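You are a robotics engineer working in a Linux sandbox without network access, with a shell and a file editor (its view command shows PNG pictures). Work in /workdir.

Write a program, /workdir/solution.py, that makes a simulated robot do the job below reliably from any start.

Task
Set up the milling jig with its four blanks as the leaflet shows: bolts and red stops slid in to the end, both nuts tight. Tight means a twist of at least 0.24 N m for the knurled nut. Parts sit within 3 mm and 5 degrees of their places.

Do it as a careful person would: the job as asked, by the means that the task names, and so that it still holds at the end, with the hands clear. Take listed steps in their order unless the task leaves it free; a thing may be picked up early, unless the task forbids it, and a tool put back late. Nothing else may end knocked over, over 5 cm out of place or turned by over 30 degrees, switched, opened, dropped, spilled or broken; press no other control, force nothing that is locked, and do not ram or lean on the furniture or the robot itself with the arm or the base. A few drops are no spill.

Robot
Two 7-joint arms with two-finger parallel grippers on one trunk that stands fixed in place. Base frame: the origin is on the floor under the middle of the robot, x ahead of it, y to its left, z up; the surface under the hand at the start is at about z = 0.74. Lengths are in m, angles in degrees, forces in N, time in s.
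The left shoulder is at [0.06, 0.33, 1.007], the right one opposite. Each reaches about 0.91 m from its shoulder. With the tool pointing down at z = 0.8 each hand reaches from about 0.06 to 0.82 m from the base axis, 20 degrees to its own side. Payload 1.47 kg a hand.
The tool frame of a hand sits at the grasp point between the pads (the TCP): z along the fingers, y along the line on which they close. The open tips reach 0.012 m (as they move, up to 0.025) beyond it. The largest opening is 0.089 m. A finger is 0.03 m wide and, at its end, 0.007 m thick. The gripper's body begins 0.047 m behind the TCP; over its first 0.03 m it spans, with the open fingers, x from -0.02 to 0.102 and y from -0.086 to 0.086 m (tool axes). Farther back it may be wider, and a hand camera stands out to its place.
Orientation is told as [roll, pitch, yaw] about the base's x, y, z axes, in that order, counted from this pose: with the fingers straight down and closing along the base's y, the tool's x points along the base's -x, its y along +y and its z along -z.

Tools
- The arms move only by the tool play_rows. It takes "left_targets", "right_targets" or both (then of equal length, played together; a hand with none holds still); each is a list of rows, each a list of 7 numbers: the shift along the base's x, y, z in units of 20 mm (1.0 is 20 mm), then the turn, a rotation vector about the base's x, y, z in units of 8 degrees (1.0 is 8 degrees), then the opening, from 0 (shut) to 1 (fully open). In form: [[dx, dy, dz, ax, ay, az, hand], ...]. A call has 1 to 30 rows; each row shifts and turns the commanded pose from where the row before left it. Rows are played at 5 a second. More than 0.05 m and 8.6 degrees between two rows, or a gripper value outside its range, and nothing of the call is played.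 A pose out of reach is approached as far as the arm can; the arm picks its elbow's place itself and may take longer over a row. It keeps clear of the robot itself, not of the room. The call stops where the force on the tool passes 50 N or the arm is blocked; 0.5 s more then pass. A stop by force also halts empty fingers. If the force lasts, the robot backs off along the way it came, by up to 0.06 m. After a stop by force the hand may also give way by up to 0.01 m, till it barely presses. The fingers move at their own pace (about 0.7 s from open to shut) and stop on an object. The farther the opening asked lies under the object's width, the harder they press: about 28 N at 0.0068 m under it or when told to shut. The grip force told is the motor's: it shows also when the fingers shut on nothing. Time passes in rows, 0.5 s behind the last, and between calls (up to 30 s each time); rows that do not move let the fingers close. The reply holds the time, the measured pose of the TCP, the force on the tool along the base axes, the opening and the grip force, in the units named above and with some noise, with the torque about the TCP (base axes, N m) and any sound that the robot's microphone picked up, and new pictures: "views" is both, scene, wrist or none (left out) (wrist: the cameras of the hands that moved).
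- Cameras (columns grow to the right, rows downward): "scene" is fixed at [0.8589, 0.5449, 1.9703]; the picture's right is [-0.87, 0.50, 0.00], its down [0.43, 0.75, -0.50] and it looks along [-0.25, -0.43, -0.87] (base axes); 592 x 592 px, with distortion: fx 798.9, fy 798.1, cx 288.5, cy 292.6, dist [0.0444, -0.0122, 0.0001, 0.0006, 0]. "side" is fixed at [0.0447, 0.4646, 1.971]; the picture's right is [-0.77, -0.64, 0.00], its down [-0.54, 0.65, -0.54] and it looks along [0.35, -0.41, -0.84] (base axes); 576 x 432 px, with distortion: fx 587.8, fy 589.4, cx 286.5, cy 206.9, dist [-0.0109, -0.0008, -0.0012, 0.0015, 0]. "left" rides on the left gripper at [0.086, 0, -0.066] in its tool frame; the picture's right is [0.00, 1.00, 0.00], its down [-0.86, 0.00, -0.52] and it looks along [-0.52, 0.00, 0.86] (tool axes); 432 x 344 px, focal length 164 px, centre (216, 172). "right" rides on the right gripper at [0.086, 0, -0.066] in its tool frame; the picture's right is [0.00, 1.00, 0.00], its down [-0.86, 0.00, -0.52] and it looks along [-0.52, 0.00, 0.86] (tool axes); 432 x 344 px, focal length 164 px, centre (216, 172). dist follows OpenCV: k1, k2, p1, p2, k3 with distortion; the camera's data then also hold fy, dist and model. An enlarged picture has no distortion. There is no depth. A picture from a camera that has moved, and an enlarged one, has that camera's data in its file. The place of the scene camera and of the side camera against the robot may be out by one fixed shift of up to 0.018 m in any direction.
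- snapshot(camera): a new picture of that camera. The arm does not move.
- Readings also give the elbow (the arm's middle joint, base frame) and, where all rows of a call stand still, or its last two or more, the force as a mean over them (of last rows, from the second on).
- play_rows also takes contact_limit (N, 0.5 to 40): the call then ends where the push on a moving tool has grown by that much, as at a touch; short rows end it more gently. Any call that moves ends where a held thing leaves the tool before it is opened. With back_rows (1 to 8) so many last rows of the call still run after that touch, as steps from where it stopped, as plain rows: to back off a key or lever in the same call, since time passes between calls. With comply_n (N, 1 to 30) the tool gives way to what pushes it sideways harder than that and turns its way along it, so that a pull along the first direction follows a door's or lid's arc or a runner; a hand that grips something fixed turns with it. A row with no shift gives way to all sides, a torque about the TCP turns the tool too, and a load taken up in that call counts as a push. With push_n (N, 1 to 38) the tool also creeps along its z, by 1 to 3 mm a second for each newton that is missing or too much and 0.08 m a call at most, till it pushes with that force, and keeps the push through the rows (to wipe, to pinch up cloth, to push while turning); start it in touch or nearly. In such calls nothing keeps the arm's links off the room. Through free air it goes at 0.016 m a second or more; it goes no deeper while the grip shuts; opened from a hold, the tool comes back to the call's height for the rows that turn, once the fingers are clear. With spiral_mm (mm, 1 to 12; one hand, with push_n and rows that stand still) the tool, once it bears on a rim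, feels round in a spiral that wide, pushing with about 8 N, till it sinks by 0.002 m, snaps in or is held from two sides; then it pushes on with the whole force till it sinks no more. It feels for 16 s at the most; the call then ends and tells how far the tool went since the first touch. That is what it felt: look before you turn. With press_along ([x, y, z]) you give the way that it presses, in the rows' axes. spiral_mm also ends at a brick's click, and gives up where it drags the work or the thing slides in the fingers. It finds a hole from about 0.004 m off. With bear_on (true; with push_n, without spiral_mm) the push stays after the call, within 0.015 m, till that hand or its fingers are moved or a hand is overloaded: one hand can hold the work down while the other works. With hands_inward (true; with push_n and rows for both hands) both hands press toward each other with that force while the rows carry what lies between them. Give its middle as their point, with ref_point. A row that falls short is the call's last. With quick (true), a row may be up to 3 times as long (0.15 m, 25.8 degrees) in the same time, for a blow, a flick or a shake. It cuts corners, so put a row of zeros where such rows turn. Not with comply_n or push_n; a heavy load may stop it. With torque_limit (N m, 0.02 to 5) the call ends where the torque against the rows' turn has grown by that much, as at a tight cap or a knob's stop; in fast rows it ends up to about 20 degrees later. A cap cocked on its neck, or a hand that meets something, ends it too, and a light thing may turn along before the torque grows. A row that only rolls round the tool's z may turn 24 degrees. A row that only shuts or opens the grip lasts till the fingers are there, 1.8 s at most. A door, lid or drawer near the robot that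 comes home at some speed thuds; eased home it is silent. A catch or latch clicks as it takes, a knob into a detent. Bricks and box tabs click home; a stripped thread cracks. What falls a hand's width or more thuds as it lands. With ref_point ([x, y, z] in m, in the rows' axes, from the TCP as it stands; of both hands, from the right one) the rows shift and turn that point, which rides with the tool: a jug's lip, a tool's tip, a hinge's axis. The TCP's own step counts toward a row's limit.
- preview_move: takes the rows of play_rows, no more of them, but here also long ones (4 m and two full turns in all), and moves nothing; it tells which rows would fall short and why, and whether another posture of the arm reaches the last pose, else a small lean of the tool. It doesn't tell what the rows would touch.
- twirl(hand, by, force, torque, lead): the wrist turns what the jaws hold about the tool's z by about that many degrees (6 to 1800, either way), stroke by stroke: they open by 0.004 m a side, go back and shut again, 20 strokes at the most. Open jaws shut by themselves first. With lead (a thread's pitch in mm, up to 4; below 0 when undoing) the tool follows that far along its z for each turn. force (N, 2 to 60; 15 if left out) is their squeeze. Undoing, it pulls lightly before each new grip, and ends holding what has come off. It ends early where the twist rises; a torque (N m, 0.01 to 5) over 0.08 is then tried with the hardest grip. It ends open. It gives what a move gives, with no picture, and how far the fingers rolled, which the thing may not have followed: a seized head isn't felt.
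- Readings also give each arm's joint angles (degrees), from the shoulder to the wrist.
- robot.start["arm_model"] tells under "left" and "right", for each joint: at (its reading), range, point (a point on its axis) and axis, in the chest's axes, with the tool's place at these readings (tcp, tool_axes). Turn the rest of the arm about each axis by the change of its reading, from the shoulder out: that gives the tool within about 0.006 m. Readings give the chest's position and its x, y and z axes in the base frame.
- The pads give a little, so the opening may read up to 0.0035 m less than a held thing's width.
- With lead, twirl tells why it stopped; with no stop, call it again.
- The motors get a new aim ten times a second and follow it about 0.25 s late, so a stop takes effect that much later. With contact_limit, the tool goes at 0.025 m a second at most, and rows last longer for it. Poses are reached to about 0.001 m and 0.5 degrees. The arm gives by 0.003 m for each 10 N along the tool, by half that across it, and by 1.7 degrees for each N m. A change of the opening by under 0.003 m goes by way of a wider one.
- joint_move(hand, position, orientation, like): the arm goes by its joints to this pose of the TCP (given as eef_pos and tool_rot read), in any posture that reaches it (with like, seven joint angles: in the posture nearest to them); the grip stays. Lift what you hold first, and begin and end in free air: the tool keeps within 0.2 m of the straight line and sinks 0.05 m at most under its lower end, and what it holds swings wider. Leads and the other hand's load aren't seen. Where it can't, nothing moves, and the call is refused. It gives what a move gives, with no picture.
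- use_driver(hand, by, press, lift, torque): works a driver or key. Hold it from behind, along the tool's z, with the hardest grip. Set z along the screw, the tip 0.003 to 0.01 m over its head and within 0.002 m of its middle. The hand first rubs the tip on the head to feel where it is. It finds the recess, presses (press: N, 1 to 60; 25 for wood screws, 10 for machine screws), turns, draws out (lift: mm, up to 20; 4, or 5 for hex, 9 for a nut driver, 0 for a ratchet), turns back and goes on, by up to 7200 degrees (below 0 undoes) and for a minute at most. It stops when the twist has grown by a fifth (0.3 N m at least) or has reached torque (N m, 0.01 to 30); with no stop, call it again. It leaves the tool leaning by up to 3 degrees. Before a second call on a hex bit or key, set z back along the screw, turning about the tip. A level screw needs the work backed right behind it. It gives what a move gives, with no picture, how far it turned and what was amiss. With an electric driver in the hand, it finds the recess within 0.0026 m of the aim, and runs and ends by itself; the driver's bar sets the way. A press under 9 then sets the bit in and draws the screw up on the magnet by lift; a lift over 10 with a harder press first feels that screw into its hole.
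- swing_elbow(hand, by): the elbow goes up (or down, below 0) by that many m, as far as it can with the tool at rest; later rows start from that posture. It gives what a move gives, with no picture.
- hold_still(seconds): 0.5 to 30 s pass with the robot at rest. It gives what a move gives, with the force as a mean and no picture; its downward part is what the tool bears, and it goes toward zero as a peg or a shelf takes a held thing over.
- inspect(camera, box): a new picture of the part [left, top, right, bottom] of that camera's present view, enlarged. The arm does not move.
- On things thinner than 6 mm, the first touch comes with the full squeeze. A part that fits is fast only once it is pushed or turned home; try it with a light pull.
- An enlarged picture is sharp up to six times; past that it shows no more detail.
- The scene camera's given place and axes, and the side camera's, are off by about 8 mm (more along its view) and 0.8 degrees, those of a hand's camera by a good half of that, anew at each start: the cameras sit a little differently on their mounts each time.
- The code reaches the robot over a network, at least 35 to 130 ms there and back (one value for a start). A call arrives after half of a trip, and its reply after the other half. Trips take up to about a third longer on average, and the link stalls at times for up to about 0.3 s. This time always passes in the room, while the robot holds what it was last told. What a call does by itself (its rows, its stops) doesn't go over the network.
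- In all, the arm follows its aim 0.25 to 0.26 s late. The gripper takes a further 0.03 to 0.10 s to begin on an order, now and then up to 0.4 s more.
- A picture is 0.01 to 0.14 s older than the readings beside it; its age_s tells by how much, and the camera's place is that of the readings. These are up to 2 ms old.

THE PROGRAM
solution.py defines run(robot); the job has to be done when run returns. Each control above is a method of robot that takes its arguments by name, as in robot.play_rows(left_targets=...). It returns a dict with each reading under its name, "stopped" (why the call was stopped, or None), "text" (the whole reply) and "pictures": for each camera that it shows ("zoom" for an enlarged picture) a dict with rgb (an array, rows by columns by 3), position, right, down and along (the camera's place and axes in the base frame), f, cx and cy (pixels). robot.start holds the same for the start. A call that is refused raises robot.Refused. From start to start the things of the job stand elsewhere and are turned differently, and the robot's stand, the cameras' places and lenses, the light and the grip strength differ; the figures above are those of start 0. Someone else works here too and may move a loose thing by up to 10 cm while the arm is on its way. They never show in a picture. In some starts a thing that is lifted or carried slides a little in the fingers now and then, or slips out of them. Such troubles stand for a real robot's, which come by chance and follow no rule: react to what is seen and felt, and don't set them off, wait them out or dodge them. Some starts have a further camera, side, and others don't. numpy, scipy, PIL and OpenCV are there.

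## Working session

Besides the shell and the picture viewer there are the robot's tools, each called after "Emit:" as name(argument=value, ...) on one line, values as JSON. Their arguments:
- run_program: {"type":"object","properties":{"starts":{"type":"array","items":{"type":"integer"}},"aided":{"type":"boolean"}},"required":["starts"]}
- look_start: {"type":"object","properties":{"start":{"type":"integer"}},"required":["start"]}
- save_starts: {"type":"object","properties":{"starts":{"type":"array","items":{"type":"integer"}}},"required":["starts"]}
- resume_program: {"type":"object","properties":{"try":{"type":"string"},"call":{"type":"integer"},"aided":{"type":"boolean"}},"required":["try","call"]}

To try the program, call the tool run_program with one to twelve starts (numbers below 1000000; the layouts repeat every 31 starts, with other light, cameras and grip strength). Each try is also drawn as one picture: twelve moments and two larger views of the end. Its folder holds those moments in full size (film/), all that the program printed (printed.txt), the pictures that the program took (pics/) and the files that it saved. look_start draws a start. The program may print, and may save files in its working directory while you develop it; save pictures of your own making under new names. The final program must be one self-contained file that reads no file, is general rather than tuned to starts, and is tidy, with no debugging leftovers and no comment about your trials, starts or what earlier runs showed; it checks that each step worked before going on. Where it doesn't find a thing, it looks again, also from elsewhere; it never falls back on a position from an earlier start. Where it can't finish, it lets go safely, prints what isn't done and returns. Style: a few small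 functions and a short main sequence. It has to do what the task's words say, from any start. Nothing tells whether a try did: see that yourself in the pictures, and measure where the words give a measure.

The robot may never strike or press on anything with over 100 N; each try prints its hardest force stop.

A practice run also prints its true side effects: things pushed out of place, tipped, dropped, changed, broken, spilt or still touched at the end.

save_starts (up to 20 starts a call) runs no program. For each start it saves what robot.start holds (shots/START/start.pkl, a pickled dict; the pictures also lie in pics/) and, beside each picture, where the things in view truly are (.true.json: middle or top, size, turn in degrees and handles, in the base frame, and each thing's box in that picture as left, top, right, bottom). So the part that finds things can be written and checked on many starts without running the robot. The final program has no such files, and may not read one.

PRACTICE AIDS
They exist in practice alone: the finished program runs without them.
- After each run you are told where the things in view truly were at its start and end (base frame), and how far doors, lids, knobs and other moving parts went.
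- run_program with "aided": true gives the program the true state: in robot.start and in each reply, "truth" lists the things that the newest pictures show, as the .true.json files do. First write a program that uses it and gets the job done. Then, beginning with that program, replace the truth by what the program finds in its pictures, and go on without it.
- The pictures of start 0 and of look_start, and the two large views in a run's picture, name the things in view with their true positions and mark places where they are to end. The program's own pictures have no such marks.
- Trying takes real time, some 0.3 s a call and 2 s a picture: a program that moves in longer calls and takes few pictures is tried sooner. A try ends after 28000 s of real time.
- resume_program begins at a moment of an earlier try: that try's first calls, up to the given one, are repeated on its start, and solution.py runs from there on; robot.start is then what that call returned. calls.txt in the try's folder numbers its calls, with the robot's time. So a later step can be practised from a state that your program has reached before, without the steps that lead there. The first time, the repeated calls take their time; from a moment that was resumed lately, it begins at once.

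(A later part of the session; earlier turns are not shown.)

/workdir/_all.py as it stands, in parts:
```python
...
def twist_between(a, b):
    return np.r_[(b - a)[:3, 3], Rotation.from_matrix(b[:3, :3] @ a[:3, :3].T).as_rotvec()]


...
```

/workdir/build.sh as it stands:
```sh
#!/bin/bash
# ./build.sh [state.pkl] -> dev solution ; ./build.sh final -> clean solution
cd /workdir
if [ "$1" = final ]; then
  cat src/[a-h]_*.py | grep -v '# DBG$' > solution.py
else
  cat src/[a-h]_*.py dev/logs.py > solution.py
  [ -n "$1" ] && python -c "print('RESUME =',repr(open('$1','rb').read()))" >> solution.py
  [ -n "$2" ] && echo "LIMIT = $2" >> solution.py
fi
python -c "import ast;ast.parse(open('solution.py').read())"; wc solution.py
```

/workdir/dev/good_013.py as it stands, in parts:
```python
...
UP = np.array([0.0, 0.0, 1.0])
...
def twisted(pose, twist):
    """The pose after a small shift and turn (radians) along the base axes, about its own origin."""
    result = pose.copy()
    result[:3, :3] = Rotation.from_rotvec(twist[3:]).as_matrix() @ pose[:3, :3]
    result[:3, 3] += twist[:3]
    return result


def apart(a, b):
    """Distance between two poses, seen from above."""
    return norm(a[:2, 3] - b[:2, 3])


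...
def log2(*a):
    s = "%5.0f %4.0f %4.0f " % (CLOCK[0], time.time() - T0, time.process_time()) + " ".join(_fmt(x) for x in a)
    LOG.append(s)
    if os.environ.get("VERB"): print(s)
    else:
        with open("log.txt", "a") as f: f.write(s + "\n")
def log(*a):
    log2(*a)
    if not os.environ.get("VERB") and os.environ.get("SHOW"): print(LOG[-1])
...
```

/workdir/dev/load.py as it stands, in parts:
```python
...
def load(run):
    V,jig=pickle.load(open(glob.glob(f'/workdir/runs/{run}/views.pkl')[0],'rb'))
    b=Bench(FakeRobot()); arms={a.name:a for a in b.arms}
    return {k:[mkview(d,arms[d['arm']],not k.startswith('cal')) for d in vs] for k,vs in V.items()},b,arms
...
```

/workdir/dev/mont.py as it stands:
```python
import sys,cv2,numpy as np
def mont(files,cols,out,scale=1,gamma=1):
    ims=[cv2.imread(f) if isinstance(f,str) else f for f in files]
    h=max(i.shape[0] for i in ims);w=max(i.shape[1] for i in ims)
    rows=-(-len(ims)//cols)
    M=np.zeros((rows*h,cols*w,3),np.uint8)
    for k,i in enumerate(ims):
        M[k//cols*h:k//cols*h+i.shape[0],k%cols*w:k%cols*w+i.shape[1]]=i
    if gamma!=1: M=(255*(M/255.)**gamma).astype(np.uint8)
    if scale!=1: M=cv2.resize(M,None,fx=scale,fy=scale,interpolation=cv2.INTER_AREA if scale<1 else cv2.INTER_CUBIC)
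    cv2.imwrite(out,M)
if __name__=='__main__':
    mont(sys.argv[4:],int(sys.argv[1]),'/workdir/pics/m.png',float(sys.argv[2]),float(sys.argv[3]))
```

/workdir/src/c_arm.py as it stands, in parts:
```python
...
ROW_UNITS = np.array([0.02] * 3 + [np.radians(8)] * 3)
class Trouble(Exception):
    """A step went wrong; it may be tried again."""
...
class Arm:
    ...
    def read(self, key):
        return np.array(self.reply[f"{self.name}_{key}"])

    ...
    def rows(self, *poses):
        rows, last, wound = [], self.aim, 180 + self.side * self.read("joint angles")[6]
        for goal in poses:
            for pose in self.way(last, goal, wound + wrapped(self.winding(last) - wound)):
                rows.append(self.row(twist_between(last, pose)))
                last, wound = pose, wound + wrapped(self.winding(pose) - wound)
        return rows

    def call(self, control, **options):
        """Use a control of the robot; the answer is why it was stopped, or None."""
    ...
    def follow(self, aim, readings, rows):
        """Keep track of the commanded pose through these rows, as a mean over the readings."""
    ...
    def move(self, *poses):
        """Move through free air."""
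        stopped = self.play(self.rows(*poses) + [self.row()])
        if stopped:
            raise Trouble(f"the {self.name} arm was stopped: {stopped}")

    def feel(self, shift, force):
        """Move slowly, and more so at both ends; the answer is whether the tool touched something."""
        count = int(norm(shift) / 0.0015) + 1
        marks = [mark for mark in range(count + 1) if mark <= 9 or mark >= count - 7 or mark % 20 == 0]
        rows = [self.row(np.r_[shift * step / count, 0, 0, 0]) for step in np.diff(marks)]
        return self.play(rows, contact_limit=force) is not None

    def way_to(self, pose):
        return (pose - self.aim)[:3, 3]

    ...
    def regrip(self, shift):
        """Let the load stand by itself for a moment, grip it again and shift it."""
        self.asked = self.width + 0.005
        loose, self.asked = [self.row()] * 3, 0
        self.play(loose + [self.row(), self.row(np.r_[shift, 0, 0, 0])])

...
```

```bash
cd /workdir/dev && cat > t15.py <<'EOF'
from load import *
D,M,text,keys=pickle.load(open(glob.glob('/workdir/runs/017*/D.pkl')[0],'rb'))
print(text[:1500]); print(keys)
pj=D[0][3]
for tag,c,p,j,t,st in D:
    e=twist_between(c,p)*[1e3,1e3,1e3,57.3,57.3,57.3]
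    print('%-6s'%tag,' '.join('%5.1f'%x for x in e),' | ',' '.join('%6.1f'%x for x in j-pj),st or ''); pj=j
EOF
python t15.py
```

```text
clock: 142.4
left_eef_pos: [0.3599, 0.5596, 1.0207]
left_tool_rot: [0.0, 0.0, 90.1]
left_ft_force: [0.4, 0.2, 0.6]
left_moment: [0.01, 0.04, 0.03]
left_opening: 0.0888
left_grip_force: 0.0
left_joint angles: [21.4, -31.6, -47.8, 126.5, -23.4, 77.0, -106.1]
left_elbow: [-0.0425, 0.4118, 1.2759]
right_eef_pos: [0.4558, -0.0105, 0.9225]
right_tool_rot: [-0.9, 0.3, -174.1]
right_ft_force: [0.5, -0.2, -0.5]
right_moment: [0.02, 0.0, -0.01]
right_opening: 0.0888
right_grip_force: 0.0
right_joint angles: [55.7, 9.7, -17.9, 113.3, 4.3, 56.7, 29.8]
right_elbow: [0.127, -0.2548, 1.2893]
right joints allow a turn about the tool's z of: [150.0, -210.0]
chest position: [0.0, 0.0001, 1.0071]
chest axes: [[1.0, 0.0, 0.0], [0.0, 1.0, 0.0], [0.0, 0.0, 1.0]]
['stopped', 'text', 'clock', 'left_eef_pos', 'left_tool_rot', 'left_ft_force', 'left_moment', 'left_opening', 'left_grip_force', 'left_joint angles', 'left_elbow', 'right_eef_pos', 'right_tool_rot', 'right_ft_force', 'right_moment', 'right_opening', 'right_grip_force', 'right_joint angles', 'right_elbow', "right joints allow a turn about the tool's z of", 'chest position', 'chest axes', 'truth', 'pictures']
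first   -0.5   0.3  -0.5   0.2   0.1   0.1  |     0.0    0.0    0.0    0.0    0.0    0.0    0.0 
first    0.1  -0.8  -0.4   0.1  -0.0   0.1  |    -8.4    0.1   12.4    0.1   -7.0    0.0  -78.9 
away    -0.5  -0.3   0.8   0.1   0.1   0.4  |    -0.9  -18.3   -1.2   23.5    2.9   -5.3   14.6 
over    -0.2   0.2   0.0   0.0   0.3   0.2  |     0.2   18.8    2.5  -24.3   -3.5    6.0  -16.5 
still   -0.2   0.0  -0.1   0.0   0.3   0.2  |     0.0    0.0   -0.1    0.1    0.0    0.0    0.1 
down    -0.3   0.4   0.4   0.0   0.3   0.2  |    -0.3    0.4    0.1    4.2   -0.2   -4.7    1.0 
feel    -0.2   0.1   0.6   0.1   0.2   0.2  |    -0.1    0.1    0.0    0.7   -0.1   -0.9    0.0 
still   -0.2   0.1   0.5   0.1   0.2   0.2  |     0.0    0.0    0.0    0.0    0.0    0.0    0.0 
back     0.1   0.4   0.3   0.1   0.2   0.2  |     0.1   -0.7    0.1    1.2    0.0   -0.5    0.4 
fwd     -0.1   0.1  -0.6   0.1   0.2   0.2  |    -0.2    0.7    0.0   -1.0    0.0    0.4   -0.4 
fwd     -0.7  -0.3   0.5   0.1   0.2   0.2  |    -0.1    0.5   -0.1   -1.0   -0.1    0.4   -0.2 
away    -1.6  -1.5  -0.1   0.3  -0.1   0.0  |    12.4   27.1  -10.2  -56.4    6.0   28.5   19.4 
over    -5.0  50.0  14.2  -0.2   0.1  -9.8  |    -1.9   11.4    0.4  -21.2   -0.4   10.3   -8.9 
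still   -4.9  50.0  13.4  -0.4   0.2  -9.8  |     0.0    0.1    0.0    0.0    0.0    0.1    0.0 
down    -3.5  51.2  34.1  -0.4   0.5  -9.9  |    -0.1    0.9    0.1   -0.1    0.1   -0.5    0.0 
feel    -1.5  50.8  33.9  -0.5   0.5  -9.9  |    -0.1    0.8    0.0   -0.6    0.0   -0.2   -0.2 
still   -1.6  50.9  34.1  -0.5   0.5  -9.9  |     0.0    0.0    0.0    0.0    0.0    0.0    0.0 
back    -0.5  52.4  33.7  -0.5   0.5  -9.9  |     0.3    0.4   -0.1   -0.7    0.0    0.3    0.3 
fwd      0.0  52.1  34.4  -0.5   0.5  -9.9  |    -0.4   -1.2    0.1    2.3    0.0   -1.1   -0.3 
fwd     -0.2  52.7  34.1  -0.5   0.5  -9.9  |    -0.2   -1.2    0.0    2.5    0.0   -1.3   -0.3 
away   -61.9  33.8 -13.1  -0.7   0.8  -3.9  |    -0.8  -12.0    0.1   21.2   -0.1   -8.8    0.4 
over   -62.6  35.2 -11.2  -0.5   0.7  -4.4  |     2.9  -30.0    1.8   54.3   -0.7  -24.7   -1.7 
still  -62.4  35.2 -11.6  -0.5   0.7  -3.9  |    -0.1    0.1    0.1   -0.1    0.0    0.1   -0.4 
down   -61.0  35.7 -12.4  -0.8   0.6  -3.9  |    -0.2    1.3    0.2    3.1   -0.5   -4.1    0.2 
feel   -60.1  34.7 -11.8  -0.7   0.6  -3.9  |    -0.1    0.1    0.0    0.7    0.0   -0.9   -0.1 
still  -60.1  34.8 -11.6  -0.7   0.6  -3.9  |     0.0   -0.1    0.0    0.0    0.0    0.0    0.0 
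back   -61.0  34.4 -11.8  -0.7   0.6  -3.9  |     0.2   -0.7    0.2    1.3   -0.1   -0.5    0.3 
fwd    -60.1  35.5 -12.1  -0.7   0.6  -4.0  |    -0.3    0.9    0.0   -1.4    0.0    0.6   -0.2 
fwd    -59.4  34.8 -11.7  -0.7   0.6  -3.9  |    -0.4    0.6   -0.1   -1.0    0.0    0.3   -0.5 
away   -59.9  35.8 -11.5  -0.5   0.5  -3.8  |    -3.1   18.3   -1.5  -39.8    0.8   21.2    3.7 
over   -60.0  33.9 -12.3  -0.8   0.4  -4.1  |     1.4  -20.2    4.5   37.1   -2.5  -16.6  -12.0 
still  -59.7  33.9 -12.5  -0.8   0.4  -4.1  |     0.0    0.1    0.0   -0.1    0.0    0.1    0.1 
down   -59.8  34.8 -12.7  -0.8   0.6  -3.9  |     2.5    1.0   -3.5    3.2    2.1   -4.2    8.3 
feel   -59.4  34.1 -12.3  -0.8   0.7  -3.8  |    -0.2    0.1    0.0    0.6   -0.1   -0.8   -0.1 
still  -59.5  34.2 -12.1  -0.8   0.6  -3.8  |     0.0    0.0    0.0    0.0    0.0    0.0    0.0 
back   -59.5  35.1 -12.0  -0.8   0.6  -3.8  |     0.3   -0.5    0.2    0.8    0.0   -0.3    0.4 
fwd    -60.1  35.4 -11.7  -0.8   0.6  -3.8  |    -0.2    0.7    0.0   -1.1    0.0    0.5   -0.2 
fwd    -59.9  35.1 -12.2  -0.8   0.6  -3.8  |    -0.3    0.5   -0.1   -0.7    0.0    0.1   -0.4 
away   -59.4  34.8 -10.9  -0.6   0.8  -4.0  |    -5.1  -10.5   -2.1    6.6    1.3    3.8    2.1 
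over   -59.1  34.1 -12.3  -0.8   0.6  -4.0  |     4.2    8.9    3.8  -10.0   -2.2    1.2   -1.2 
still  -59.0  33.9 -12.3  -0.8   0.6  -4.0  |    -0.1    0.0    0.0    0.1    0.0    0.0    0.0 
down   -60.3  33.6 -13.9  -0.8   0.6  -4.0  |     1.7    0.6   -2.3    4.2    1.2   -4.8   -0.6 
feel   -60.6  34.8 -13.6  -0.8   0.6  -4.0  |     0.0    0.3    0.1    0.3   -0.1   -0.7    0.1 
still  -60.5  34.8 -13.4  -0.8   0.6  -4.0  |     0.0    0.0    0.0    0.1    0.0    0.0    0.0 
back   -60.2  35.1 -12.0  -0.8   0.6  -4.0  |     0.2   -0.5    0.1    0.6    0.0   -0.1    0.4 
fwd    -61.2  34.9 -12.9  -0.8   0.6  -4.1  |    -0.2    0.4    0.0   -0.6    0.0    0.1   -0.3 
fwd    -59.5  34.7 -12.6  -0.8   0.6  -4.1  |    -0.5    0.8    0.0   -1.3    0.0    0.5   -0.4 
away   -60.7  35.2 -11.4  -0.6   0.7  -4.2  |    -5.3    1.1   -2.2  -11.1    1.3    9.9    1.7 
over   -59.5  35.0 -12.4  -0.7   0.7  -4.1  |     4.6   -2.6    3.7    7.7   -1.9   -4.9   -1.1 
still  -59.5  35.0 -12.4  -0.7   0.7  -4.1  |     0.0    0.0    0.0    0.0    0.0    0.0    0.0 
down   -59.8  35.1 -11.9  -0.7   0.7  -4.1  |    -0.2    0.7    0.3    3.7   -0.2   -4.4    0.2 
feel   -60.4  34.7 -12.5  -0.7   0.7  -4.1  |    -0.1    0.1    0.0    0.9   -0.1   -1.0    0.1 
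still  -60.4  34.7 -12.5  -0.7   0.7  -4.1  |     0.0    0.0    0.0    0.0    0.0    0.0    0.0 
back   -60.2  34.8 -11.7  -0.7   0.7  -4.1  |     0.2   -0.7    0.2    0.9    0.0   -0.3    0.3 
fwd    -60.5  35.0 -12.2  -0.7   0.7  -4.1  |    -0.2    0.7   -0.1   -0.9    0.0    0.3   -0.3 
fwd    -61.1  34.3 -12.2  -0.7   0.7  -4.1  |    -0.3    0.4    0.0   -0.6    0.0    0.2   -0.3 
first  -60.2  35.1 -11.1   0.5   1.0  -4.2  |    -1.6  -25.4  -14.5   30.4    4.7   -5.6   56.3 
first  -60.3  35.1 -12.1   1.1  -0.3  -4.0  |     2.5   -0.8   -2.3    1.6   -0.3   -1.9   82.4 
away   -60.5  35.2 -11.3   0.9  -0.2  -4.1  |     0.0  -16.4    1.5   14.5   -4.2    1.5   23.5 
over   -59.7  34.5 -10.3   0.8  -0.5  -4.1  |    -0.7   16.3   -0.7  -14.7    3.5   -1.3  -13.8 
still  -59.7  34.4 -10.3   0.8  -0.6  -4.2  |     0.0   -0.1    0.0    0.1    0.0   -0.2    0.0 
down   -59.3  35.0  -9.6   0.9  -0.6  -4.2  |    -0.3    1.8    0.4    2.8    0.5   -4.5   -0.3 
feel   -60.4  34.4 -11.5   0.8  -0.6  -4.2  |    -0.1    0.2    0.0    1.0    0.1   -1.2    0.0 
still  -60.3  34.4 -11.2   0.9  -0.6  -4.2  |     0.0    0.0    0.0   -0.1    0.0    0.0    0.0 
back   -59.8  36.0 -11.7   0.8  -0.7  -4.1  |     0.3   -0.4    0.3    0.6   -0.2   -0.2    0.5 
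fwd    -59.8  35.6 -12.1   0.8  -0.6  -4.2  |    -0.3    0.7   -0.2   -0.8    0.2    0.2   -0.5 
fwd    -59.8  35.0 -11.7   0.9  -0.6  -4.2  |     4.6    0.7   -5.2   -0.7    1.2    0.2   -1.2 
away   -60.7  35.4 -11.7   0.8  -0.3  -4.2  |    -3.0  -14.4   -2.3    6.8   -5.0    7.2    8.7 
over   -60.7  37.2 -10.4   1.0  -0.5  -4.4  |     2.2   11.7    3.7   -9.9    4.0   -1.5   -7.3 
still  -60.7  36.9 -10.5   1.0  -0.5  -4.4  |    -0.1    0.0    0.0    0.1    0.0   -0.1    0.1 
down   -60.6  35.7 -10.5   1.0  -0.5  -4.4  |    -0.4    1.6    0.3    3.1    0.5   -4.6   -0.5 
feel   -60.9  35.1 -11.5   1.0  -0.5  -4.4  |    -0.1    0.3    0.1    0.8    0.2   -1.1   -0.2 
still  -60.9  35.2 -11.5   1.0  -0.5  -4.4  |     0.0    0.0    0.0    0.0    0.0    0.0    0.0 
back   -60.4  34.8 -12.2   1.0  -0.5  -4.4  |     0.2   -0.6    0.2    0.9   -0.2   -0.4    0.4 
fwd    -61.3  35.1 -11.3   1.0  -0.5  -4.4  |    -0.2    0.5   -0.1   -0.8    0.1    0.4   -0.3 
fwd    -59.9  35.4 -11.2   1.0  -0.5  -4.4  |    -0.4    0.9   -0.1   -1.1    0.3    0.3   -0.6 
away   -60.5  36.5 -11.6   0.7  -0.6  -4.2  |     2.7  -17.5    3.5   10.3   -5.4    6.6   19.9 
over   -60.2  35.3 -13.0   1.0  -0.0  -4.1  |    -3.3   15.0   -2.6  -13.2    4.7   -1.1  -33.7 
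still  -60.4  35.2 -12.9   1.0  -0.0  -4.1  |     0.0   -0.1    0.0    0.1    0.0   -0.1    0.1 
down   -60.7  34.6 -13.5   1.1  -0.3  -4.2  |     0.0    1.5    0.0    3.5    0.5   -5.2    4.9 
feel   -60.5  34.9 -11.5   1.1  -0.3  -4.2  |     0.0    0.3    0.1    0.3    0.1   -0.5   -0.1 
still  -60.4  34.9 -11.1   1.2  -0.4  -4.2  |     0.0   -0.1    0.0   -0.1    0.0    0.0    0.0 
back   -60.7  35.2 -11.3   1.2  -0.4  -4.2  |     0.2   -0.6    0.2    0.9   -0.3   -0.2    0.5 
fwd    -61.0  35.0 -11.9   1.1  -0.3  -4.2  |    -0.3    0.6   -0.1   -0.7    0.2    0.1   -0.5 
fwd    -61.2  35.8 -11.9   1.2  -0.4  -4.2  |    -0.3    0.7   -0.1   -0.9    0.3    0.2   -0.4 
away   -60.3  34.8 -12.2   0.6  -0.6  -4.1  |    -0.3    5.2   -8.6  -15.3    2.6   11.2   11.5 
over   -60.3  36.5 -11.8   0.8  -0.4  -4.4  |     4.3   -7.5    5.1   12.1   -3.5   -5.6   -7.0 
still  -60.5  36.6 -11.8   0.8  -0.4  -4.4  |     0.0    0.0    0.0    0.0    0.1    0.0    0.1 
down   -61.7  36.1 -13.1   0.8  -0.7  -3.9  |     0.0    1.5    0.1    3.7    0.5   -5.2    4.8 
feel   -61.1  35.2 -12.6   0.8  -0.7  -3.8  |    -0.2    0.3    0.0    0.5    0.2   -0.7   -0.2 
still  -61.1  35.3 -12.3   0.9  -0.7  -3.8  |     0.0    0.0    0.0    0.0   -0.1    0.0    0.0 
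back   -60.1  35.9 -12.2   0.9  -0.7  -3.8  |     0.2   -0.5    0.2    0.5   -0.2   -0.2    0.4 
fwd    -60.8  34.9 -12.5   0.8  -0.6  -3.8  |    -0.3    0.5   -0.1   -0.6    0.2    0.2   -0.5 
fwd    -60.8  35.4 -11.2   0.9  -0.7  -3.8  |    -0.3    0.6   -0.1   -0.9    0.3    0.3   -0.4 
away   -60.9  35.2 -11.6   0.8  -0.6  -4.1  |    -4.5   -6.6   -3.8   -1.5   -2.2    8.0    4.8 
over   -61.2  34.7 -10.7   0.8  -0.2  -4.2  |     3.5    3.9    5.2   -1.5    1.2   -2.1   -3.5 
still  -61.2  34.6 -10.7   0.8  -0.2  -4.3  |     0.0   -0.1    0.0    0.1    0.0    0.0    0.1 
down   -61.0  34.8 -10.2   0.8  -0.2  -4.3  |    -0.4    1.8    0.4    2.8    0.6   -4.6   -0.5 
feel   -60.9  34.7 -12.4   0.8  -0.2  -4.3  |    -0.2    0.5    0.1    0.7    0.2   -1.1   -0.1 
still  -60.9  34.7 -12.2   0.8  -0.2  -4.3  |     0.1    0.0    0.0    0.0    0.0   -0.1    0.0 
back   -60.4  35.5 -12.1   0.9  -0.3  -4.2  |     0.2   -0.6    0.1    0.7   -0.2   -0.1    0.4 
fwd    -60.2  35.1 -12.0   0.8  -0.2  -4.3  |    -0.4    0.7    0.0   -0.9    0.2    0.2   -0.4 
fwd    -60.0  35.4 -11.6   0.8  -0.2  -4.3  |    -0.3    0.6   -0.1   -0.8    0.3    0.3   -0.5 
away   -60.8  35.9 -10.8   0.9  -0.5  -3.9  |    -1.1    9.8   -6.2  -21.7    4.3   12.8    4.1 
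over   -61.5  34.2 -12.3   1.0  -0.4  -4.2  |     3.9  -12.9    3.8   19.7   -5.2   -8.0   -8.0 
still  -61.1  34.1 -12.3   1.0  -0.3  -4.2  |     0.0    0.1    0.0   -0.1    0.1    0.1    0.0 
down   -59.8  34.7 -12.8   0.9  -0.2  -4.1  |    -0.3    2.2    0.1    2.5    0.9   -4.4    3.8 
feel   -60.0  35.2 -12.5   0.9  -0.2  -4.1  |    -0.1    0.4    0.1    0.4    0.2   -0.8    0.0 
still  -60.2  35.5 -12.6   0.9  -0.2  -4.1  |     0.1    0.0    0.0    0.0    0.0    0.0    0.0 
back   -60.1  34.7 -12.6   0.9  -0.2  -4.1  |     0.2   -0.8    0.2    0.9   -0.3   -0.3    0.4 
fwd    -60.8  35.2 -11.5   0.9  -0.2  -4.1  |    -0.3    0.6   -0.1   -0.8    0.2    0.4   -0.3 
fwd    -59.7  34.5 -11.9   0.9  -0.2  -4.1  |    -0.4    0.7   -0.1   -0.9    0.3    0.1   -0.7 
```

```bash
cd /workdir && cat > dev/ed.py <<'EOF'
def sub(f,a,b,n=1):
    f='/workdir/'+f; s=open(f).read(); assert s.count(a)>=1,(f,a); open(f,'w').write(s.replace(a,b) if n==0 else s.replace(a,b,n))
def between(f,a,b,new):
    f='/workdir/'+f; s=open(f).read(); i=s.index(a); j=s.index(b,i) if b else len(s); open(f,'w').write(s[:i]+new+s[j:])
EOF
cd dev && python - <<'EOF'
from ed import *
between('src/c_arm.py','    def follow(self','    def move(self','''    def follow(self, aim, readings, rows, stopped):
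        """Keep track of the commanded pose through these rows, as a running mean over the readings."""
        twists = (np.array(rows)[:, :6].reshape(-1, 2, 3) @ self.frame[:3, :3].T).reshape(-1, 6) * ROW_UNITS
        for twist in twists:
            aim = twisted(aim, twist)
        scatter, moved = twist_between(self.pose, aim) * [1, 1, 0, 1, 1, 1], twists.any()
        if stopped:
            scatter -= twists[-1] * (scatter @ twists[-1]) / (twists[-1] @ twists[-1] + 1e-12)
        log2("        scatter", (scatter * [1e3, 1e3, 1e3, 57, 57, 57]).round(1), readings)  # DBG
        if norm(scatter[:3]) < 0.004 and norm(scatter[3:]) < 0.025:
            self.scatter, self.readings = scatter * (1 - moved / (readings + 1)), min(7, readings + moved)

    def play(self, rows, **options):
        for first in range(0, len(rows), 30):
            aim, readings, batch = self.aim, self.readings, rows[first:first + 30]
            stopped = self.call("play_rows", **{f"{self.name}_targets": batch}, **options)
            if "push_n" not in options:
                self.follow(aim, readings, batch, stopped)
            if self.load and self.opening < self.width - 0.006:
                name, self.load = self.load.shape.name, None
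                raise Trouble(f"a {name} slipped out of the {self.name} hand")
            if stopped:
                return stopped

''')
between('src/f_act.py','    along = (end - entry)','def lower_in','''    along = (end - entry)[:3, 3] / apart(entry, end)
    across, press = np.cross(UP, along), -0.0012 * UP
    for sidestep in (0, 0, 0.0006, -0.0006, 0.0012, -0.0012):
        arm.regrip(press + across * (arm.way_to(end) @ across + sidestep))
        touched = arm.feel(along * (arm.way_to(end) @ along + 0.006), 7)
        log("   slid to", (arm.pose - end)[:3, 3] * 1000)  # DBG
        if touched and apart(arm.pose, end) < 0.004:
            return True
        arm.feel(along * (arm.way_to(entry) @ along), 20)
    return False


''')
EOF
cd ..
```

```text
(no output)
```

```bash
cd /workdir/dev && python - <<'EOF'
from ed import *
sub('src/f_act.py','''        arm.feel(along * (arm.way_to(entry) @ along), 20)
    return False
''','''        arm.feel(along * (arm.way_to(entry) @ along) - press, 20)
    if apart(arm.pose, entry) > 0.004:
        arm.load = None
        raise Trouble("a part is stuck in its slot")
    return False
''')
EOF
cd ..; ./build.sh
```

```text
 1488  8675 68942 solution.py
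```

Emit:
run_program(starts=[2,3])

```text
start 2: the program ran to its end; ended at 613 s after 329 calls; force stops 0; side effects: none; picture: runs/018_start2/film.png
truly, at the start (base frame, m): bronze liner middle [0.667, 0.107, 0.757], turned -17.0 degrees; flanged blank middle [0.627, 0.306, 0.771], turned -65.0 degrees; bronze liner middle [0.438, 0.278, 0.757], turned -66.0 degrees; flanged blank middle [0.397, 0.457, 0.771], turned 81.0 degrees; bronze liner middle [0.743, 0.422, 0.757], turned -132.0 degrees; flanged blank middle [0.676, 0.63, 0.771], turned -148.0 degrees; bronze liner middle [0.534, 0.594, 0.757], turned -155.0 degrees; flanged blank middle [0.606, 0.46, 0.771], turned -167.0 degrees; slot bolt middle [0.697, -0.113, 0.79], turned -66.0 degrees; slot stop middle [0.592, -0.132, 0.76], turned -103.0 degrees; bridge clamp middle [0.388, -0.038, 0.747], turned -49.0 degrees; thick washer middle [0.695, -0.039, 0.744], turned 68.0 degrees; slot bolt middle [0.677, -0.184, 0.79], turned -95.0 degrees; slot stop middle [0.477, -0.143, 0.76], turned 52.0 degrees; bridge clamp middle [0.362, -0.13, 0.747], turned -2.0 degrees; thick washer middle [0.52, -0.383, 0.744], turned -179.0 degrees
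truly, at the end (base frame, m): bronze liner middle [0.59, 0.145, 0.777], turned -57.0 degrees; flanged blank middle [0.591, 0.055, 0.791], turned -95.0 degrees; bronze liner middle [0.59, 0.055, 0.777], turned -86.0 degrees; flanged blank middle [0.59, 0.145, 0.791], turned 41.0 degrees; bronze liner middle [0.59, 0.235, 0.777], turned -149.0 degrees; flanged blank middle [0.59, 0.235, 0.791], turned -178.0 degrees; bronze liner middle [0.591, -0.035, 0.777], turned 135.0 degrees; flanged blank middle [0.591, -0.035, 0.791], turned 143.0 degrees; slot bolt middle [0.59, 0.01, 0.81], turned -90.0 degrees; slot stop middle [0.554, 0.191, 0.78], turned -90.0 degrees; bridge clamp middle [0.591, 0.19, 0.829], turned -90.0 degrees; thick washer middle [0.689, -0.083, 0.744], turned -15.0 degrees; slot bolt middle [0.59, 0.19, 0.81], turned -90.0 degrees; slot stop middle [0.554, 0.01, 0.78], turned -90.0 degrees; bridge clamp middle [0.591, 0.01, 0.829], turned 90.0 degrees; thick washer middle [0.529, -0.411, 0.744], turned 179.0 degrees
Trouble: the fingers missed a washer
Trouble: the fingers missed a washer
Trouble: the fingers missed a washer
Trouble: the fingers missed a washer
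Not done, as the fingers missed a washer. Still to be mounted: washer, washer, nut, nut.

start 3: the program ran to its end; ended at 1026 s after 375 calls; force stops 0; side effects: none; picture: runs/018_start3/film.png
truly, at the start (base frame, m): bronze liner middle [0.491, 0.076, 0.757], turned -95.0 degrees; flanged blank middle [0.681, -0.144, 0.771], turned 158.0 degrees; bronze liner middle [0.426, -0.136, 0.757], turned -80.0 degrees; flanged blank middle [0.793, 0.136, 0.771], turned -148.0 degrees; bronze liner middle [0.589, 0.329, 0.757], turned -166.0 degrees; flanged blank middle [0.614, 0.093, 0.771], turned -139.0 degrees; bronze liner middle [0.693, 0.337, 0.757], turned 44.0 degrees; flanged blank middle [0.611, 0.208, 0.771], turned -19.0 degrees; slot bolt middle [0.621, -0.391, 0.79], turned -80.0 degrees; slot stop middle [0.696, -0.267, 0.76], turned -152.0 degrees; bridge clamp middle [0.357, -0.212, 0.747], turned -45.0 degrees; thick washer middle [0.333, -0.304, 0.744], turned -7.0 degrees; slot bolt middle [0.584, -0.48, 0.79], turned -87.0 degrees; slot stop middle [0.64, -0.459, 0.76], turned -77.0 degrees; bridge clamp middle [0.714, -0.573, 0.747], turned -176.0 degrees; thick washer middle [0.476, -0.322, 0.744], turned 45.0 degrees
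truly, at the end (base frame, m): bronze liner middle [0.59, -0.195, 0.777], turned -95.0 degrees; flanged blank middle [0.59, -0.285, 0.791], turned 178.0 degrees; bronze liner middle [0.59, -0.285, 0.777], turned -60.0 degrees; flanged blank middle [0.59, -0.015, 0.791], turned -168.0 degrees; bronze liner middle [0.59, -0.105, 0.777], turned 153.0 degrees; flanged blank middle [0.591, -0.194, 0.791], turned -168.0 degrees; bronze liner middle [0.59, -0.015, 0.777], turned 14.0 degrees; flanged blank middle [0.59, -0.105, 0.791], turned 61.0 degrees; slot bolt middle [0.589, -0.06, 0.811], turned -94.0 degrees; slot stop middle [0.552, -0.06, 0.78], turned -91.0 degrees; bridge clamp middle [0.589, -0.06, 0.829], turned -90.0 degrees; thick washer middle [0.589, -0.06, 0.84], turned 6.0 degrees; slot bolt middle [0.589, -0.24, 0.811], turned -94.0 degrees; slot stop middle [0.552, -0.24, 0.78], turned -91.0 degrees; bridge clamp middle [0.589, -0.24, 0.829], turned -90.0 degrees; thick washer middle [0.589, -0.24, 0.84], turned 54.0 degrees
Trouble: a washer doesn't sit right
The jig is set up.
```

```bash
cd /workdir; python dev/brief.py 018
```

```text
== 018_start2
  35    !! calibrated left [ 1.3523 -1.0194  0.1611] [-5.2033  0.7859 -3.9004] [ 0.097   0.3435 -0.1126] [590.9218  99.155  741.6336] [-0.0968 -0.1474  0.0237] [0.9128 0.8959 0.9059]
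  71    !! calibrated right [-0.938   1.2104  0.0013] [  1.6619  -0.1537 -11.7597] [ 0.0304  0.3167 -0.0122] [589.25   101.3398 740.8627] [-0.0061 -0.1404  0.0229] [0.9372 0.8984 0.8967]
  75    !! leaflet [0.7841 0.0882] [-10.2649  30.      -0.    ] 0.6836
  75    !! missing []
  75 bolt   r r7.0 L12 w10 s0 |m 0.2,0.0 0d q0.73 |h 0.2,0.7,-0.0 3,0,0 q0.63/0.56/0.39 j0.4 q0.85 apr 0.1,-0.0,-0.3 sli -74.9,0.2,-0.5 sli 0.3,-0.2,-0.1 |m -0.9,-0.1 -0d q0.59
 140 bolt   r r7.0 L0 w10 s0 |m 0.1,-0.1 -1d q0.74 |h 0.3,0.1,-0.0 -0,0,0 q0.60/0.56/0.49 j0.2 q0.85 apr 0.1,-0.0,-0.5 sli -72.0,0.9,-0.5 sli -0.0,0.3,-0.5 |m 0.0,0.2 6d q0.70
 180 stop   r r7.0 L0 w11 s0 |m -0.2,0.1 0d q0.71 |h 0.3,0.5,-0.0 -0,0,0 q0.56/0.54/0.47 j0.8 q0.86 apr 0.0,0.0,-0.1 sli 0.8,0.7,-0.0 |m -0.7,1.1 3d q0.62
 212 stop   r r7.0 L0 w11 s0 |m 0.5,-0.9 -1d q0.67 |h -1.1,0.1,-0.0 1,0,0 q0.49/0.39/0.32 j0.5 q0.88 apr 0.0,-0.1,0.4 sli 0.7,-0.5,0.3 |m 0.4,0.5 2d q0.66
 250 pin    r r7.0 L0 w16 s0 |m 0.3,-0.1 0d q0.79 |h -0.9,0.8,-0.0 0,0,-0 q0.67/0.60/0.48 j0.4 q0.89 low 0.9,1.0,19.7 low 0.6,1.3,19.7
 281    !! . play_rows {'right_targets': 2, 'push_n': 12, 'spiral_mm': 3, 'press_along': [0, 0, -1]} [547.  100.  812.4] [-140.3    0.     0.3] F [ 0.3 -0.1  0.4] M [ 0.   -0.02  0.01] o 0.0161 j [41 45  1 77 -1 58  2] stopped in row 2 (righ
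      
 281    !! | the right tool went since the first touch: [-0.0018, -0.0022, -0.02]
       SPIRAL -0.9,-1.0,-0.3 low -0.5,-0.6,-0.4 |m 0.1,-0.2 0d q0.77
 286 liner  l r7.0 L0 w44 s0 |m 0.4,0.0 0d q0.82 |h -0.4,0.0,-0.0 -0,0,-0 q0.75/0.70/0.63 j0.5 q0.87 low -0.1,-0.7,-0.1 |m -0.1,-0.6 0d q0.90
 317 liner  l r7.0 L0 w44 s0 |m 0.2,-0.2 0d q0.85 |h 0.2,-0.5,0.0 0,0,0 q0.74/0.71/0.64 j0.6 q0.85 low 0.7,-0.1,0.4 |m 0.5,-0.1 0d q0.89
 341 liner  l r7.0 L0 w44 s0 |m 0.5,-0.0 0d q0.82 |h -0.1,-0.2,-0.0 -0,0,0 q0.76/0.70/0.64 j0.5 q0.81 low 0.0,0.5,17.1 low 0.3,-0.1,-0.7 |m 0.5,-0.1 0d q0.88
 368 liner  l r7.0 L0 w44 s5 |m 0.0,-0.3 0d q0.75 |h -0.3,-0.2,-0.0 -0,0,0 q0.71/0.69/0.62 j0.3 q0.81 low 0.1,-0.9,17.9 low 0.1,-1.0,17.8
 395    !! . play_rows {'left_targets': 2, 'push_n': 12, 'spiral_mm': 3, 'press_along': [0, 0, -1]} [589.1 240.4 804. ] [-100.1   -0.5    0.4] F [-1.3 -0.3 -0.3] M [ 0.01 -0.01 -0.03] o 0.0434 j [ 20  26 -11 112   8  43  84] stopped in row 2
      
 395    !! | the left tool went since the first touch: [-0.0002, 0.0002, -0.0197]
       SPIRAL -0.1,-0.7,-2.0 low -0.1,-0.7,-2.0 |m 0.5,0.4 0d q0.78
 400 blank  l r7.0 L0 w58 s0 |m 0.4,-0.5 0d q0.75 |h -0.2,-0.3,-0.0 -0,0,0 q0.71/0.65/0.59 j0.7 q0.83 low 0.7,-0.1,-0.8 |m 1.6,-0.4 0d q0.80
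 428 blank  l r7.0 L0 w58 s0 |m -0.2,-0.2 0d q0.75 |h -0.2,-0.2,-0.0 0,0,-0 q0.67/0.62/0.55 j0.4 q0.78 low 0.9,0.1,-0.2 |m 0.8,0.0 0d q0.82
 453 blank  l r7.0 L0 w58 s0 |m 0.7,0.2 0d q0.77 |h 0.5,0.0,0.0 -0,0,0 q0.61/0.59/0.52 j0.3 q0.79 low 0.1,-0.5,0.6 |m 0.0,-0.2 0d q0.78
 479 blank  l r7.0 L0 w58 s5 |m -0.5,-0.0 0d q0.78 |h -0.3,-0.0,0.0 0,0,-0 q0.78/0.72/0.65 j0.4 q0.81 low 0.5,-0.3,-0.8 |m 0.4,-0.8 0d q0.83
 506 clamp  l r7.0 L0 w26 s0 |m 0.4,-0.1 -0d q0.82 |h 0.1,-0.0,1.2 0,0,-0 q0.74/0.76/0.69 j0.2 q0.82 b0.4,-0.5 q0.52 low 0.9,-0.1,-0.9 |m 1.2,-0.2 -0d q0.80
 529 clamp  l r7.0 L0 w72 s0 |m 0.1,-0.6 -0d q0.83 |h -0.3,-0.2,0.0 -0,0,0 q0.84/0.80/0.73 j0.4 q0.85 b0.4,0.6 q0.54 low 0.9,-0.7,0.1 |m 1.1,-0.5 0d q0.80
 554 washer l r7.0 L12 w25 s5 |m 0.1,0.3 0d q0.71
 564    !! TROUBLE the fingers missed a washer
      
 567    !! moved washer [ 0.693  -0.0389] [ 0.6876 -0.0605]
      
 567 washer l r7.0 L12 w25 s5 |m 0.8,0.2 0d q0.69
 576    !! . play_rows {'left_targets': 1} [687.9 -60.2 770.1] [150.   12.    0.1] F [0.7 0.8 0.8] M [-0.01 -0.03 -0.01] o 0.0002 j [ 26  61  11  60 -12  48   8] stopped in row 1 (left hand): the held thing left the tool; the commanded pose 
      
 576    !! TROUBLE the fingers missed a washer
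      
 579    !! moved washer [ 0.6883 -0.0602] [ 0.6859 -0.0832]
      
 579 washer r r7.0 L12 w25 s5 |m 0.5,-0.2 0d q0.80
 594    !! TROUBLE the fingers missed a washer
      
 598    !! moved washer [ 0.5172 -0.3838] [ 0.522 -0.397]
      
 598 washer r r7.0 L12 w25 s5 |m 0.4,-0.4 0d q0.80
 606    !! TROUBLE the fingers missed a washer
      
end   613  854   74 
== 018_start3
  34    !! calibrated left [ 0.8978 -0.9325  0.239 ] [-4.8594  0.7007  3.4681] [-0.0463  0.2544 -0.0798] [ 591.3099 -150.2231  740.6331] [-0.1035  0.0065 -0.0714] [0.9194 0.9165 0.919]
  70    !! calibrated right [-0.2333  1.1823  0.1323] [-3.0778 -1.0349 -4.6894] [ 0.1682 -0.19   -0.2804] [ 589.7589 -148.0378  740.6714] [ 0.0339  0.016  -0.2095] [0.9362 0.9138 0.9038]
  76    !! leaflet [ 0.7604 -0.2079] [ 7.539 30.     0.   ] 0.7168
  76    !! missing []
  76 bolt   r r7.0 L0 w10 s0 |m -0.1,-0.2 1d q0.77 |h -0.9,-0.2,-0.0 -0,0,0 q0.63/0.62/0.46 j0.5 q0.85 apr -0.1,-0.1,-0.7 sli -0.5,0.7,-0.7 |m 0.7,0.6 6d q0.54
 132 bolt   r r7.0 L0 w10 s0 |m -0.7,0.1 -2d q0.73 |h -0.0,0.2,0.0 -2,0,0 q0.65/0.65/0.49 j0.4 q0.85 apr 0.0,0.0,-1.1 sli -0.7,0.5,-1.1 |m 0.1,0.6 6d q0.56
 166 stop   r r7.0 L0 w11 s0 |m -0.1,-0.2 1d q0.69 |h -0.2,0.1,-0.0 -0,0,0 q0.48/0.45/0.38 j0.8 q0.85 apr 0.0,0.0,-0.4 sli 0.7,0.0,-0.3 |m 0.1,-0.1 2d q0.66
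 197 stop   r r7.0 L0 w11 s0 |m 1.1,-0.1 0d q0.71 |h -0.0,0.3,0.0 0,0,0 q0.55/0.43/0.37 j0.4 q0.84 apr 0.4,-0.1,-0.8 sli 1.4,-0.5,-0.9 |m 0.8,-1.0 -1d q0.64
 242 pin    r r7.0 L0 w16 s5 |m 0.2,0.1 0d q0.72 |h -0.0,-0.2,-0.0 0,0,0 q0.62/0.58/0.51 j0.5 q0.89 low 0.1,0.3,-0.4 |m 0.2,-0.2 -0d q0.77
 272 liner  r r7.0 L0 w44 s0 |m -0.2,-0.5 0d q0.87 |h 0.0,0.1,0.0 -0,0,0 q0.83/0.78/0.72 j0.6 q0.83 low 0.1,-0.5,-0.1 |m 0.3,-0.4 -0d q0.89
 298 liner  r r7.0 L0 w44 s0 |m 0.2,0.7 0d q0.76 |h 0.5,-0.2,0.0 -0,0,-0 q0.79/0.78/0.72 j0.4 q0.83 low 0.3,0.3,0.9 |m -0.0,-0.5 -0d q0.88
 321 liner  l r7.0 L0 w44 s0 |m 0.5,0.2 0d q0.81 |h -0.2,-0.3,0.0 -0,0,-0 q0.74/0.70/0.64 j0.4 q0.81 low 0.5,0.2,0.1 |m 0.0,0.3 -0d q0.90
 350 liner  l r7.0 L0 w44 s0 |m 0.6,-0.5 0d q0.81 |h 0.3,-0.1,0.0 -0,0,-0 q0.77/0.72/0.66 j0.4 q0.83 low 0.8,-0.2,0.6 |m 0.6,0.3 -0d q0.86
 376 blank  r r7.0 L0 w58 s0 |m 0.0,0.0 0d q0.80 |h 0.4,-0.3,-0.0 -0,0,0 q0.76/0.74/0.67 j0.3 q0.81 low 0.2,-0.1,0.2 |m 0.3,-0.5 -0d q0.87
 406 blank  r r7.0 L12 w58 s0 |m 1.0,-0.6 0d q0.53 |h -1.6,-0.1,1.1 0,0,-0 q0.56/0.58/0.51 j0.3 q0.78 low 0.4,0.6,-0.3 |m 0.6,0.7 -0d q0.81
 431 blank  l r7.0 L0 w58 s5 |m 0.6,-0.5 0d q0.74 |h 0.2,-0.2,0.0 -0,0,0 q0.69/0.66/0.59 j0.4 q0.79 low 0.0,-0.7,0.8 |m -0.4,-1.0 -0d q0.78
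 461 blank  l r7.0 L24 w58 s0 |m 0.1,0.1 0d q0.75 |h 0.2,-0.3,0.0 -0,0,0 q0.74/0.70/0.64 j0.3 q0.74 low -0.2,0.1,0.3 |m -0.0,0.4 -0d q0.80
 489 clamp  r r7.0 L0 w72 s0 |m -0.3,-0.4 0d q0.88 |h -0.3,0.3,-0.0 -0,0,-0 q0.80/0.75/0.68 j1.0 q0.85 b0.5,0.5 q0.57 low 0.8,1.3,0.3 |m 1.1,1.6 -0d q0.72
 517 clamp  r r7.0 L0 w72 s0 |m -0.5,0.5 0d q0.79 |h -0.1,-0.1,0.0 0,0,-0 q0.82/0.76/0.71 j0.5 q0.86 b0.6,1.0 q0.51 low 0.6,0.4,-0.8 |m 1.9,1.0 -0d q0.76
 543 washer r r7.0 L0 w25 s0 |m 0.0,-0.8 0d q0.74 |h -1.0,-0.0,-0.0 -0,0,0 q0.70/0.66/0.57 j0.2 q0.83 b0.5,2.6 q0.41 low -0.2,-0.4,-1.3 |m 1.0,2.6 -0d q0.69 |m 1.0,2.5 -0d q0.64 |m 0.6,3.0 -0d q0.66
 571    !! TROUBLE a washer doesn't sit right
       |m 0.4,2.9 -0d q0.69 |m 1.0,2.6 -0d q0.62 |m 0.6,2.9 -0d q0.70
 579 washer r r6.1 L0 w25 s10 |m 0.6,-0.2 0d q0.71 |h -0.4,0.2,-0.0 -0,0,0 q0.62/0.56/0.50 j0.7 q0.80 b1.9,0.7 q0.49 low 0.2,0.3,-1.1 |m 1.4,0.7 -0d q0.72
 606 nut    r r7.0 L0 w36 s0 |m -1.2,0.1 0d q0.69 |h 0.1,-0.0,0.0 -0,0,-0 q0.65/0.59/0.52 j0.3 q0.83 b0.5,2.5 q0.49 low 1.0,-0.3,5.1 low 0.8,0.0,4.3
 632    !! . play_rows {'right_targets': 2, 'push_n': 12, 'spiral_mm': 3, 'press_along': [0, 0, -1]} [587.2 -61.5 881.4] [-150.2    0.5    0.3] F [-0.9 -0.8  0.8] M [ 0.02 -0.05  0.  ] o 0.035 j [16 29 13 93 -7 58  2] stopped in row 2 (right
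      
 632    !! | the right tool went since the first touch: [-0.0017, -0.0005, -0.0059]
       SPIRAL -0.7,-0.6,-1.7 low -0.5,-0.5,-1.8  tw400  tw1070 it turns too hard, or the strokes slip, at about 0.34 N m tw699 T tw1 T tw1 |m -0.1,-0.0 -0d q0.64
 830 nut    r r7.0 L0 w36 s0 |m -0.1,-0.3 0d q0.59 |h -0.1,0.1,-0.0 0,0,-0 q0.69/0.65/0.58 j0.6 q0.76 b0.5,0.8 q0.50 low 0.8,0.1,-0.4  tw400  tw1090 T tw704 T tw1 |m -0.7,-0.2 -0d q0.68
end  1026 1405   82 
```

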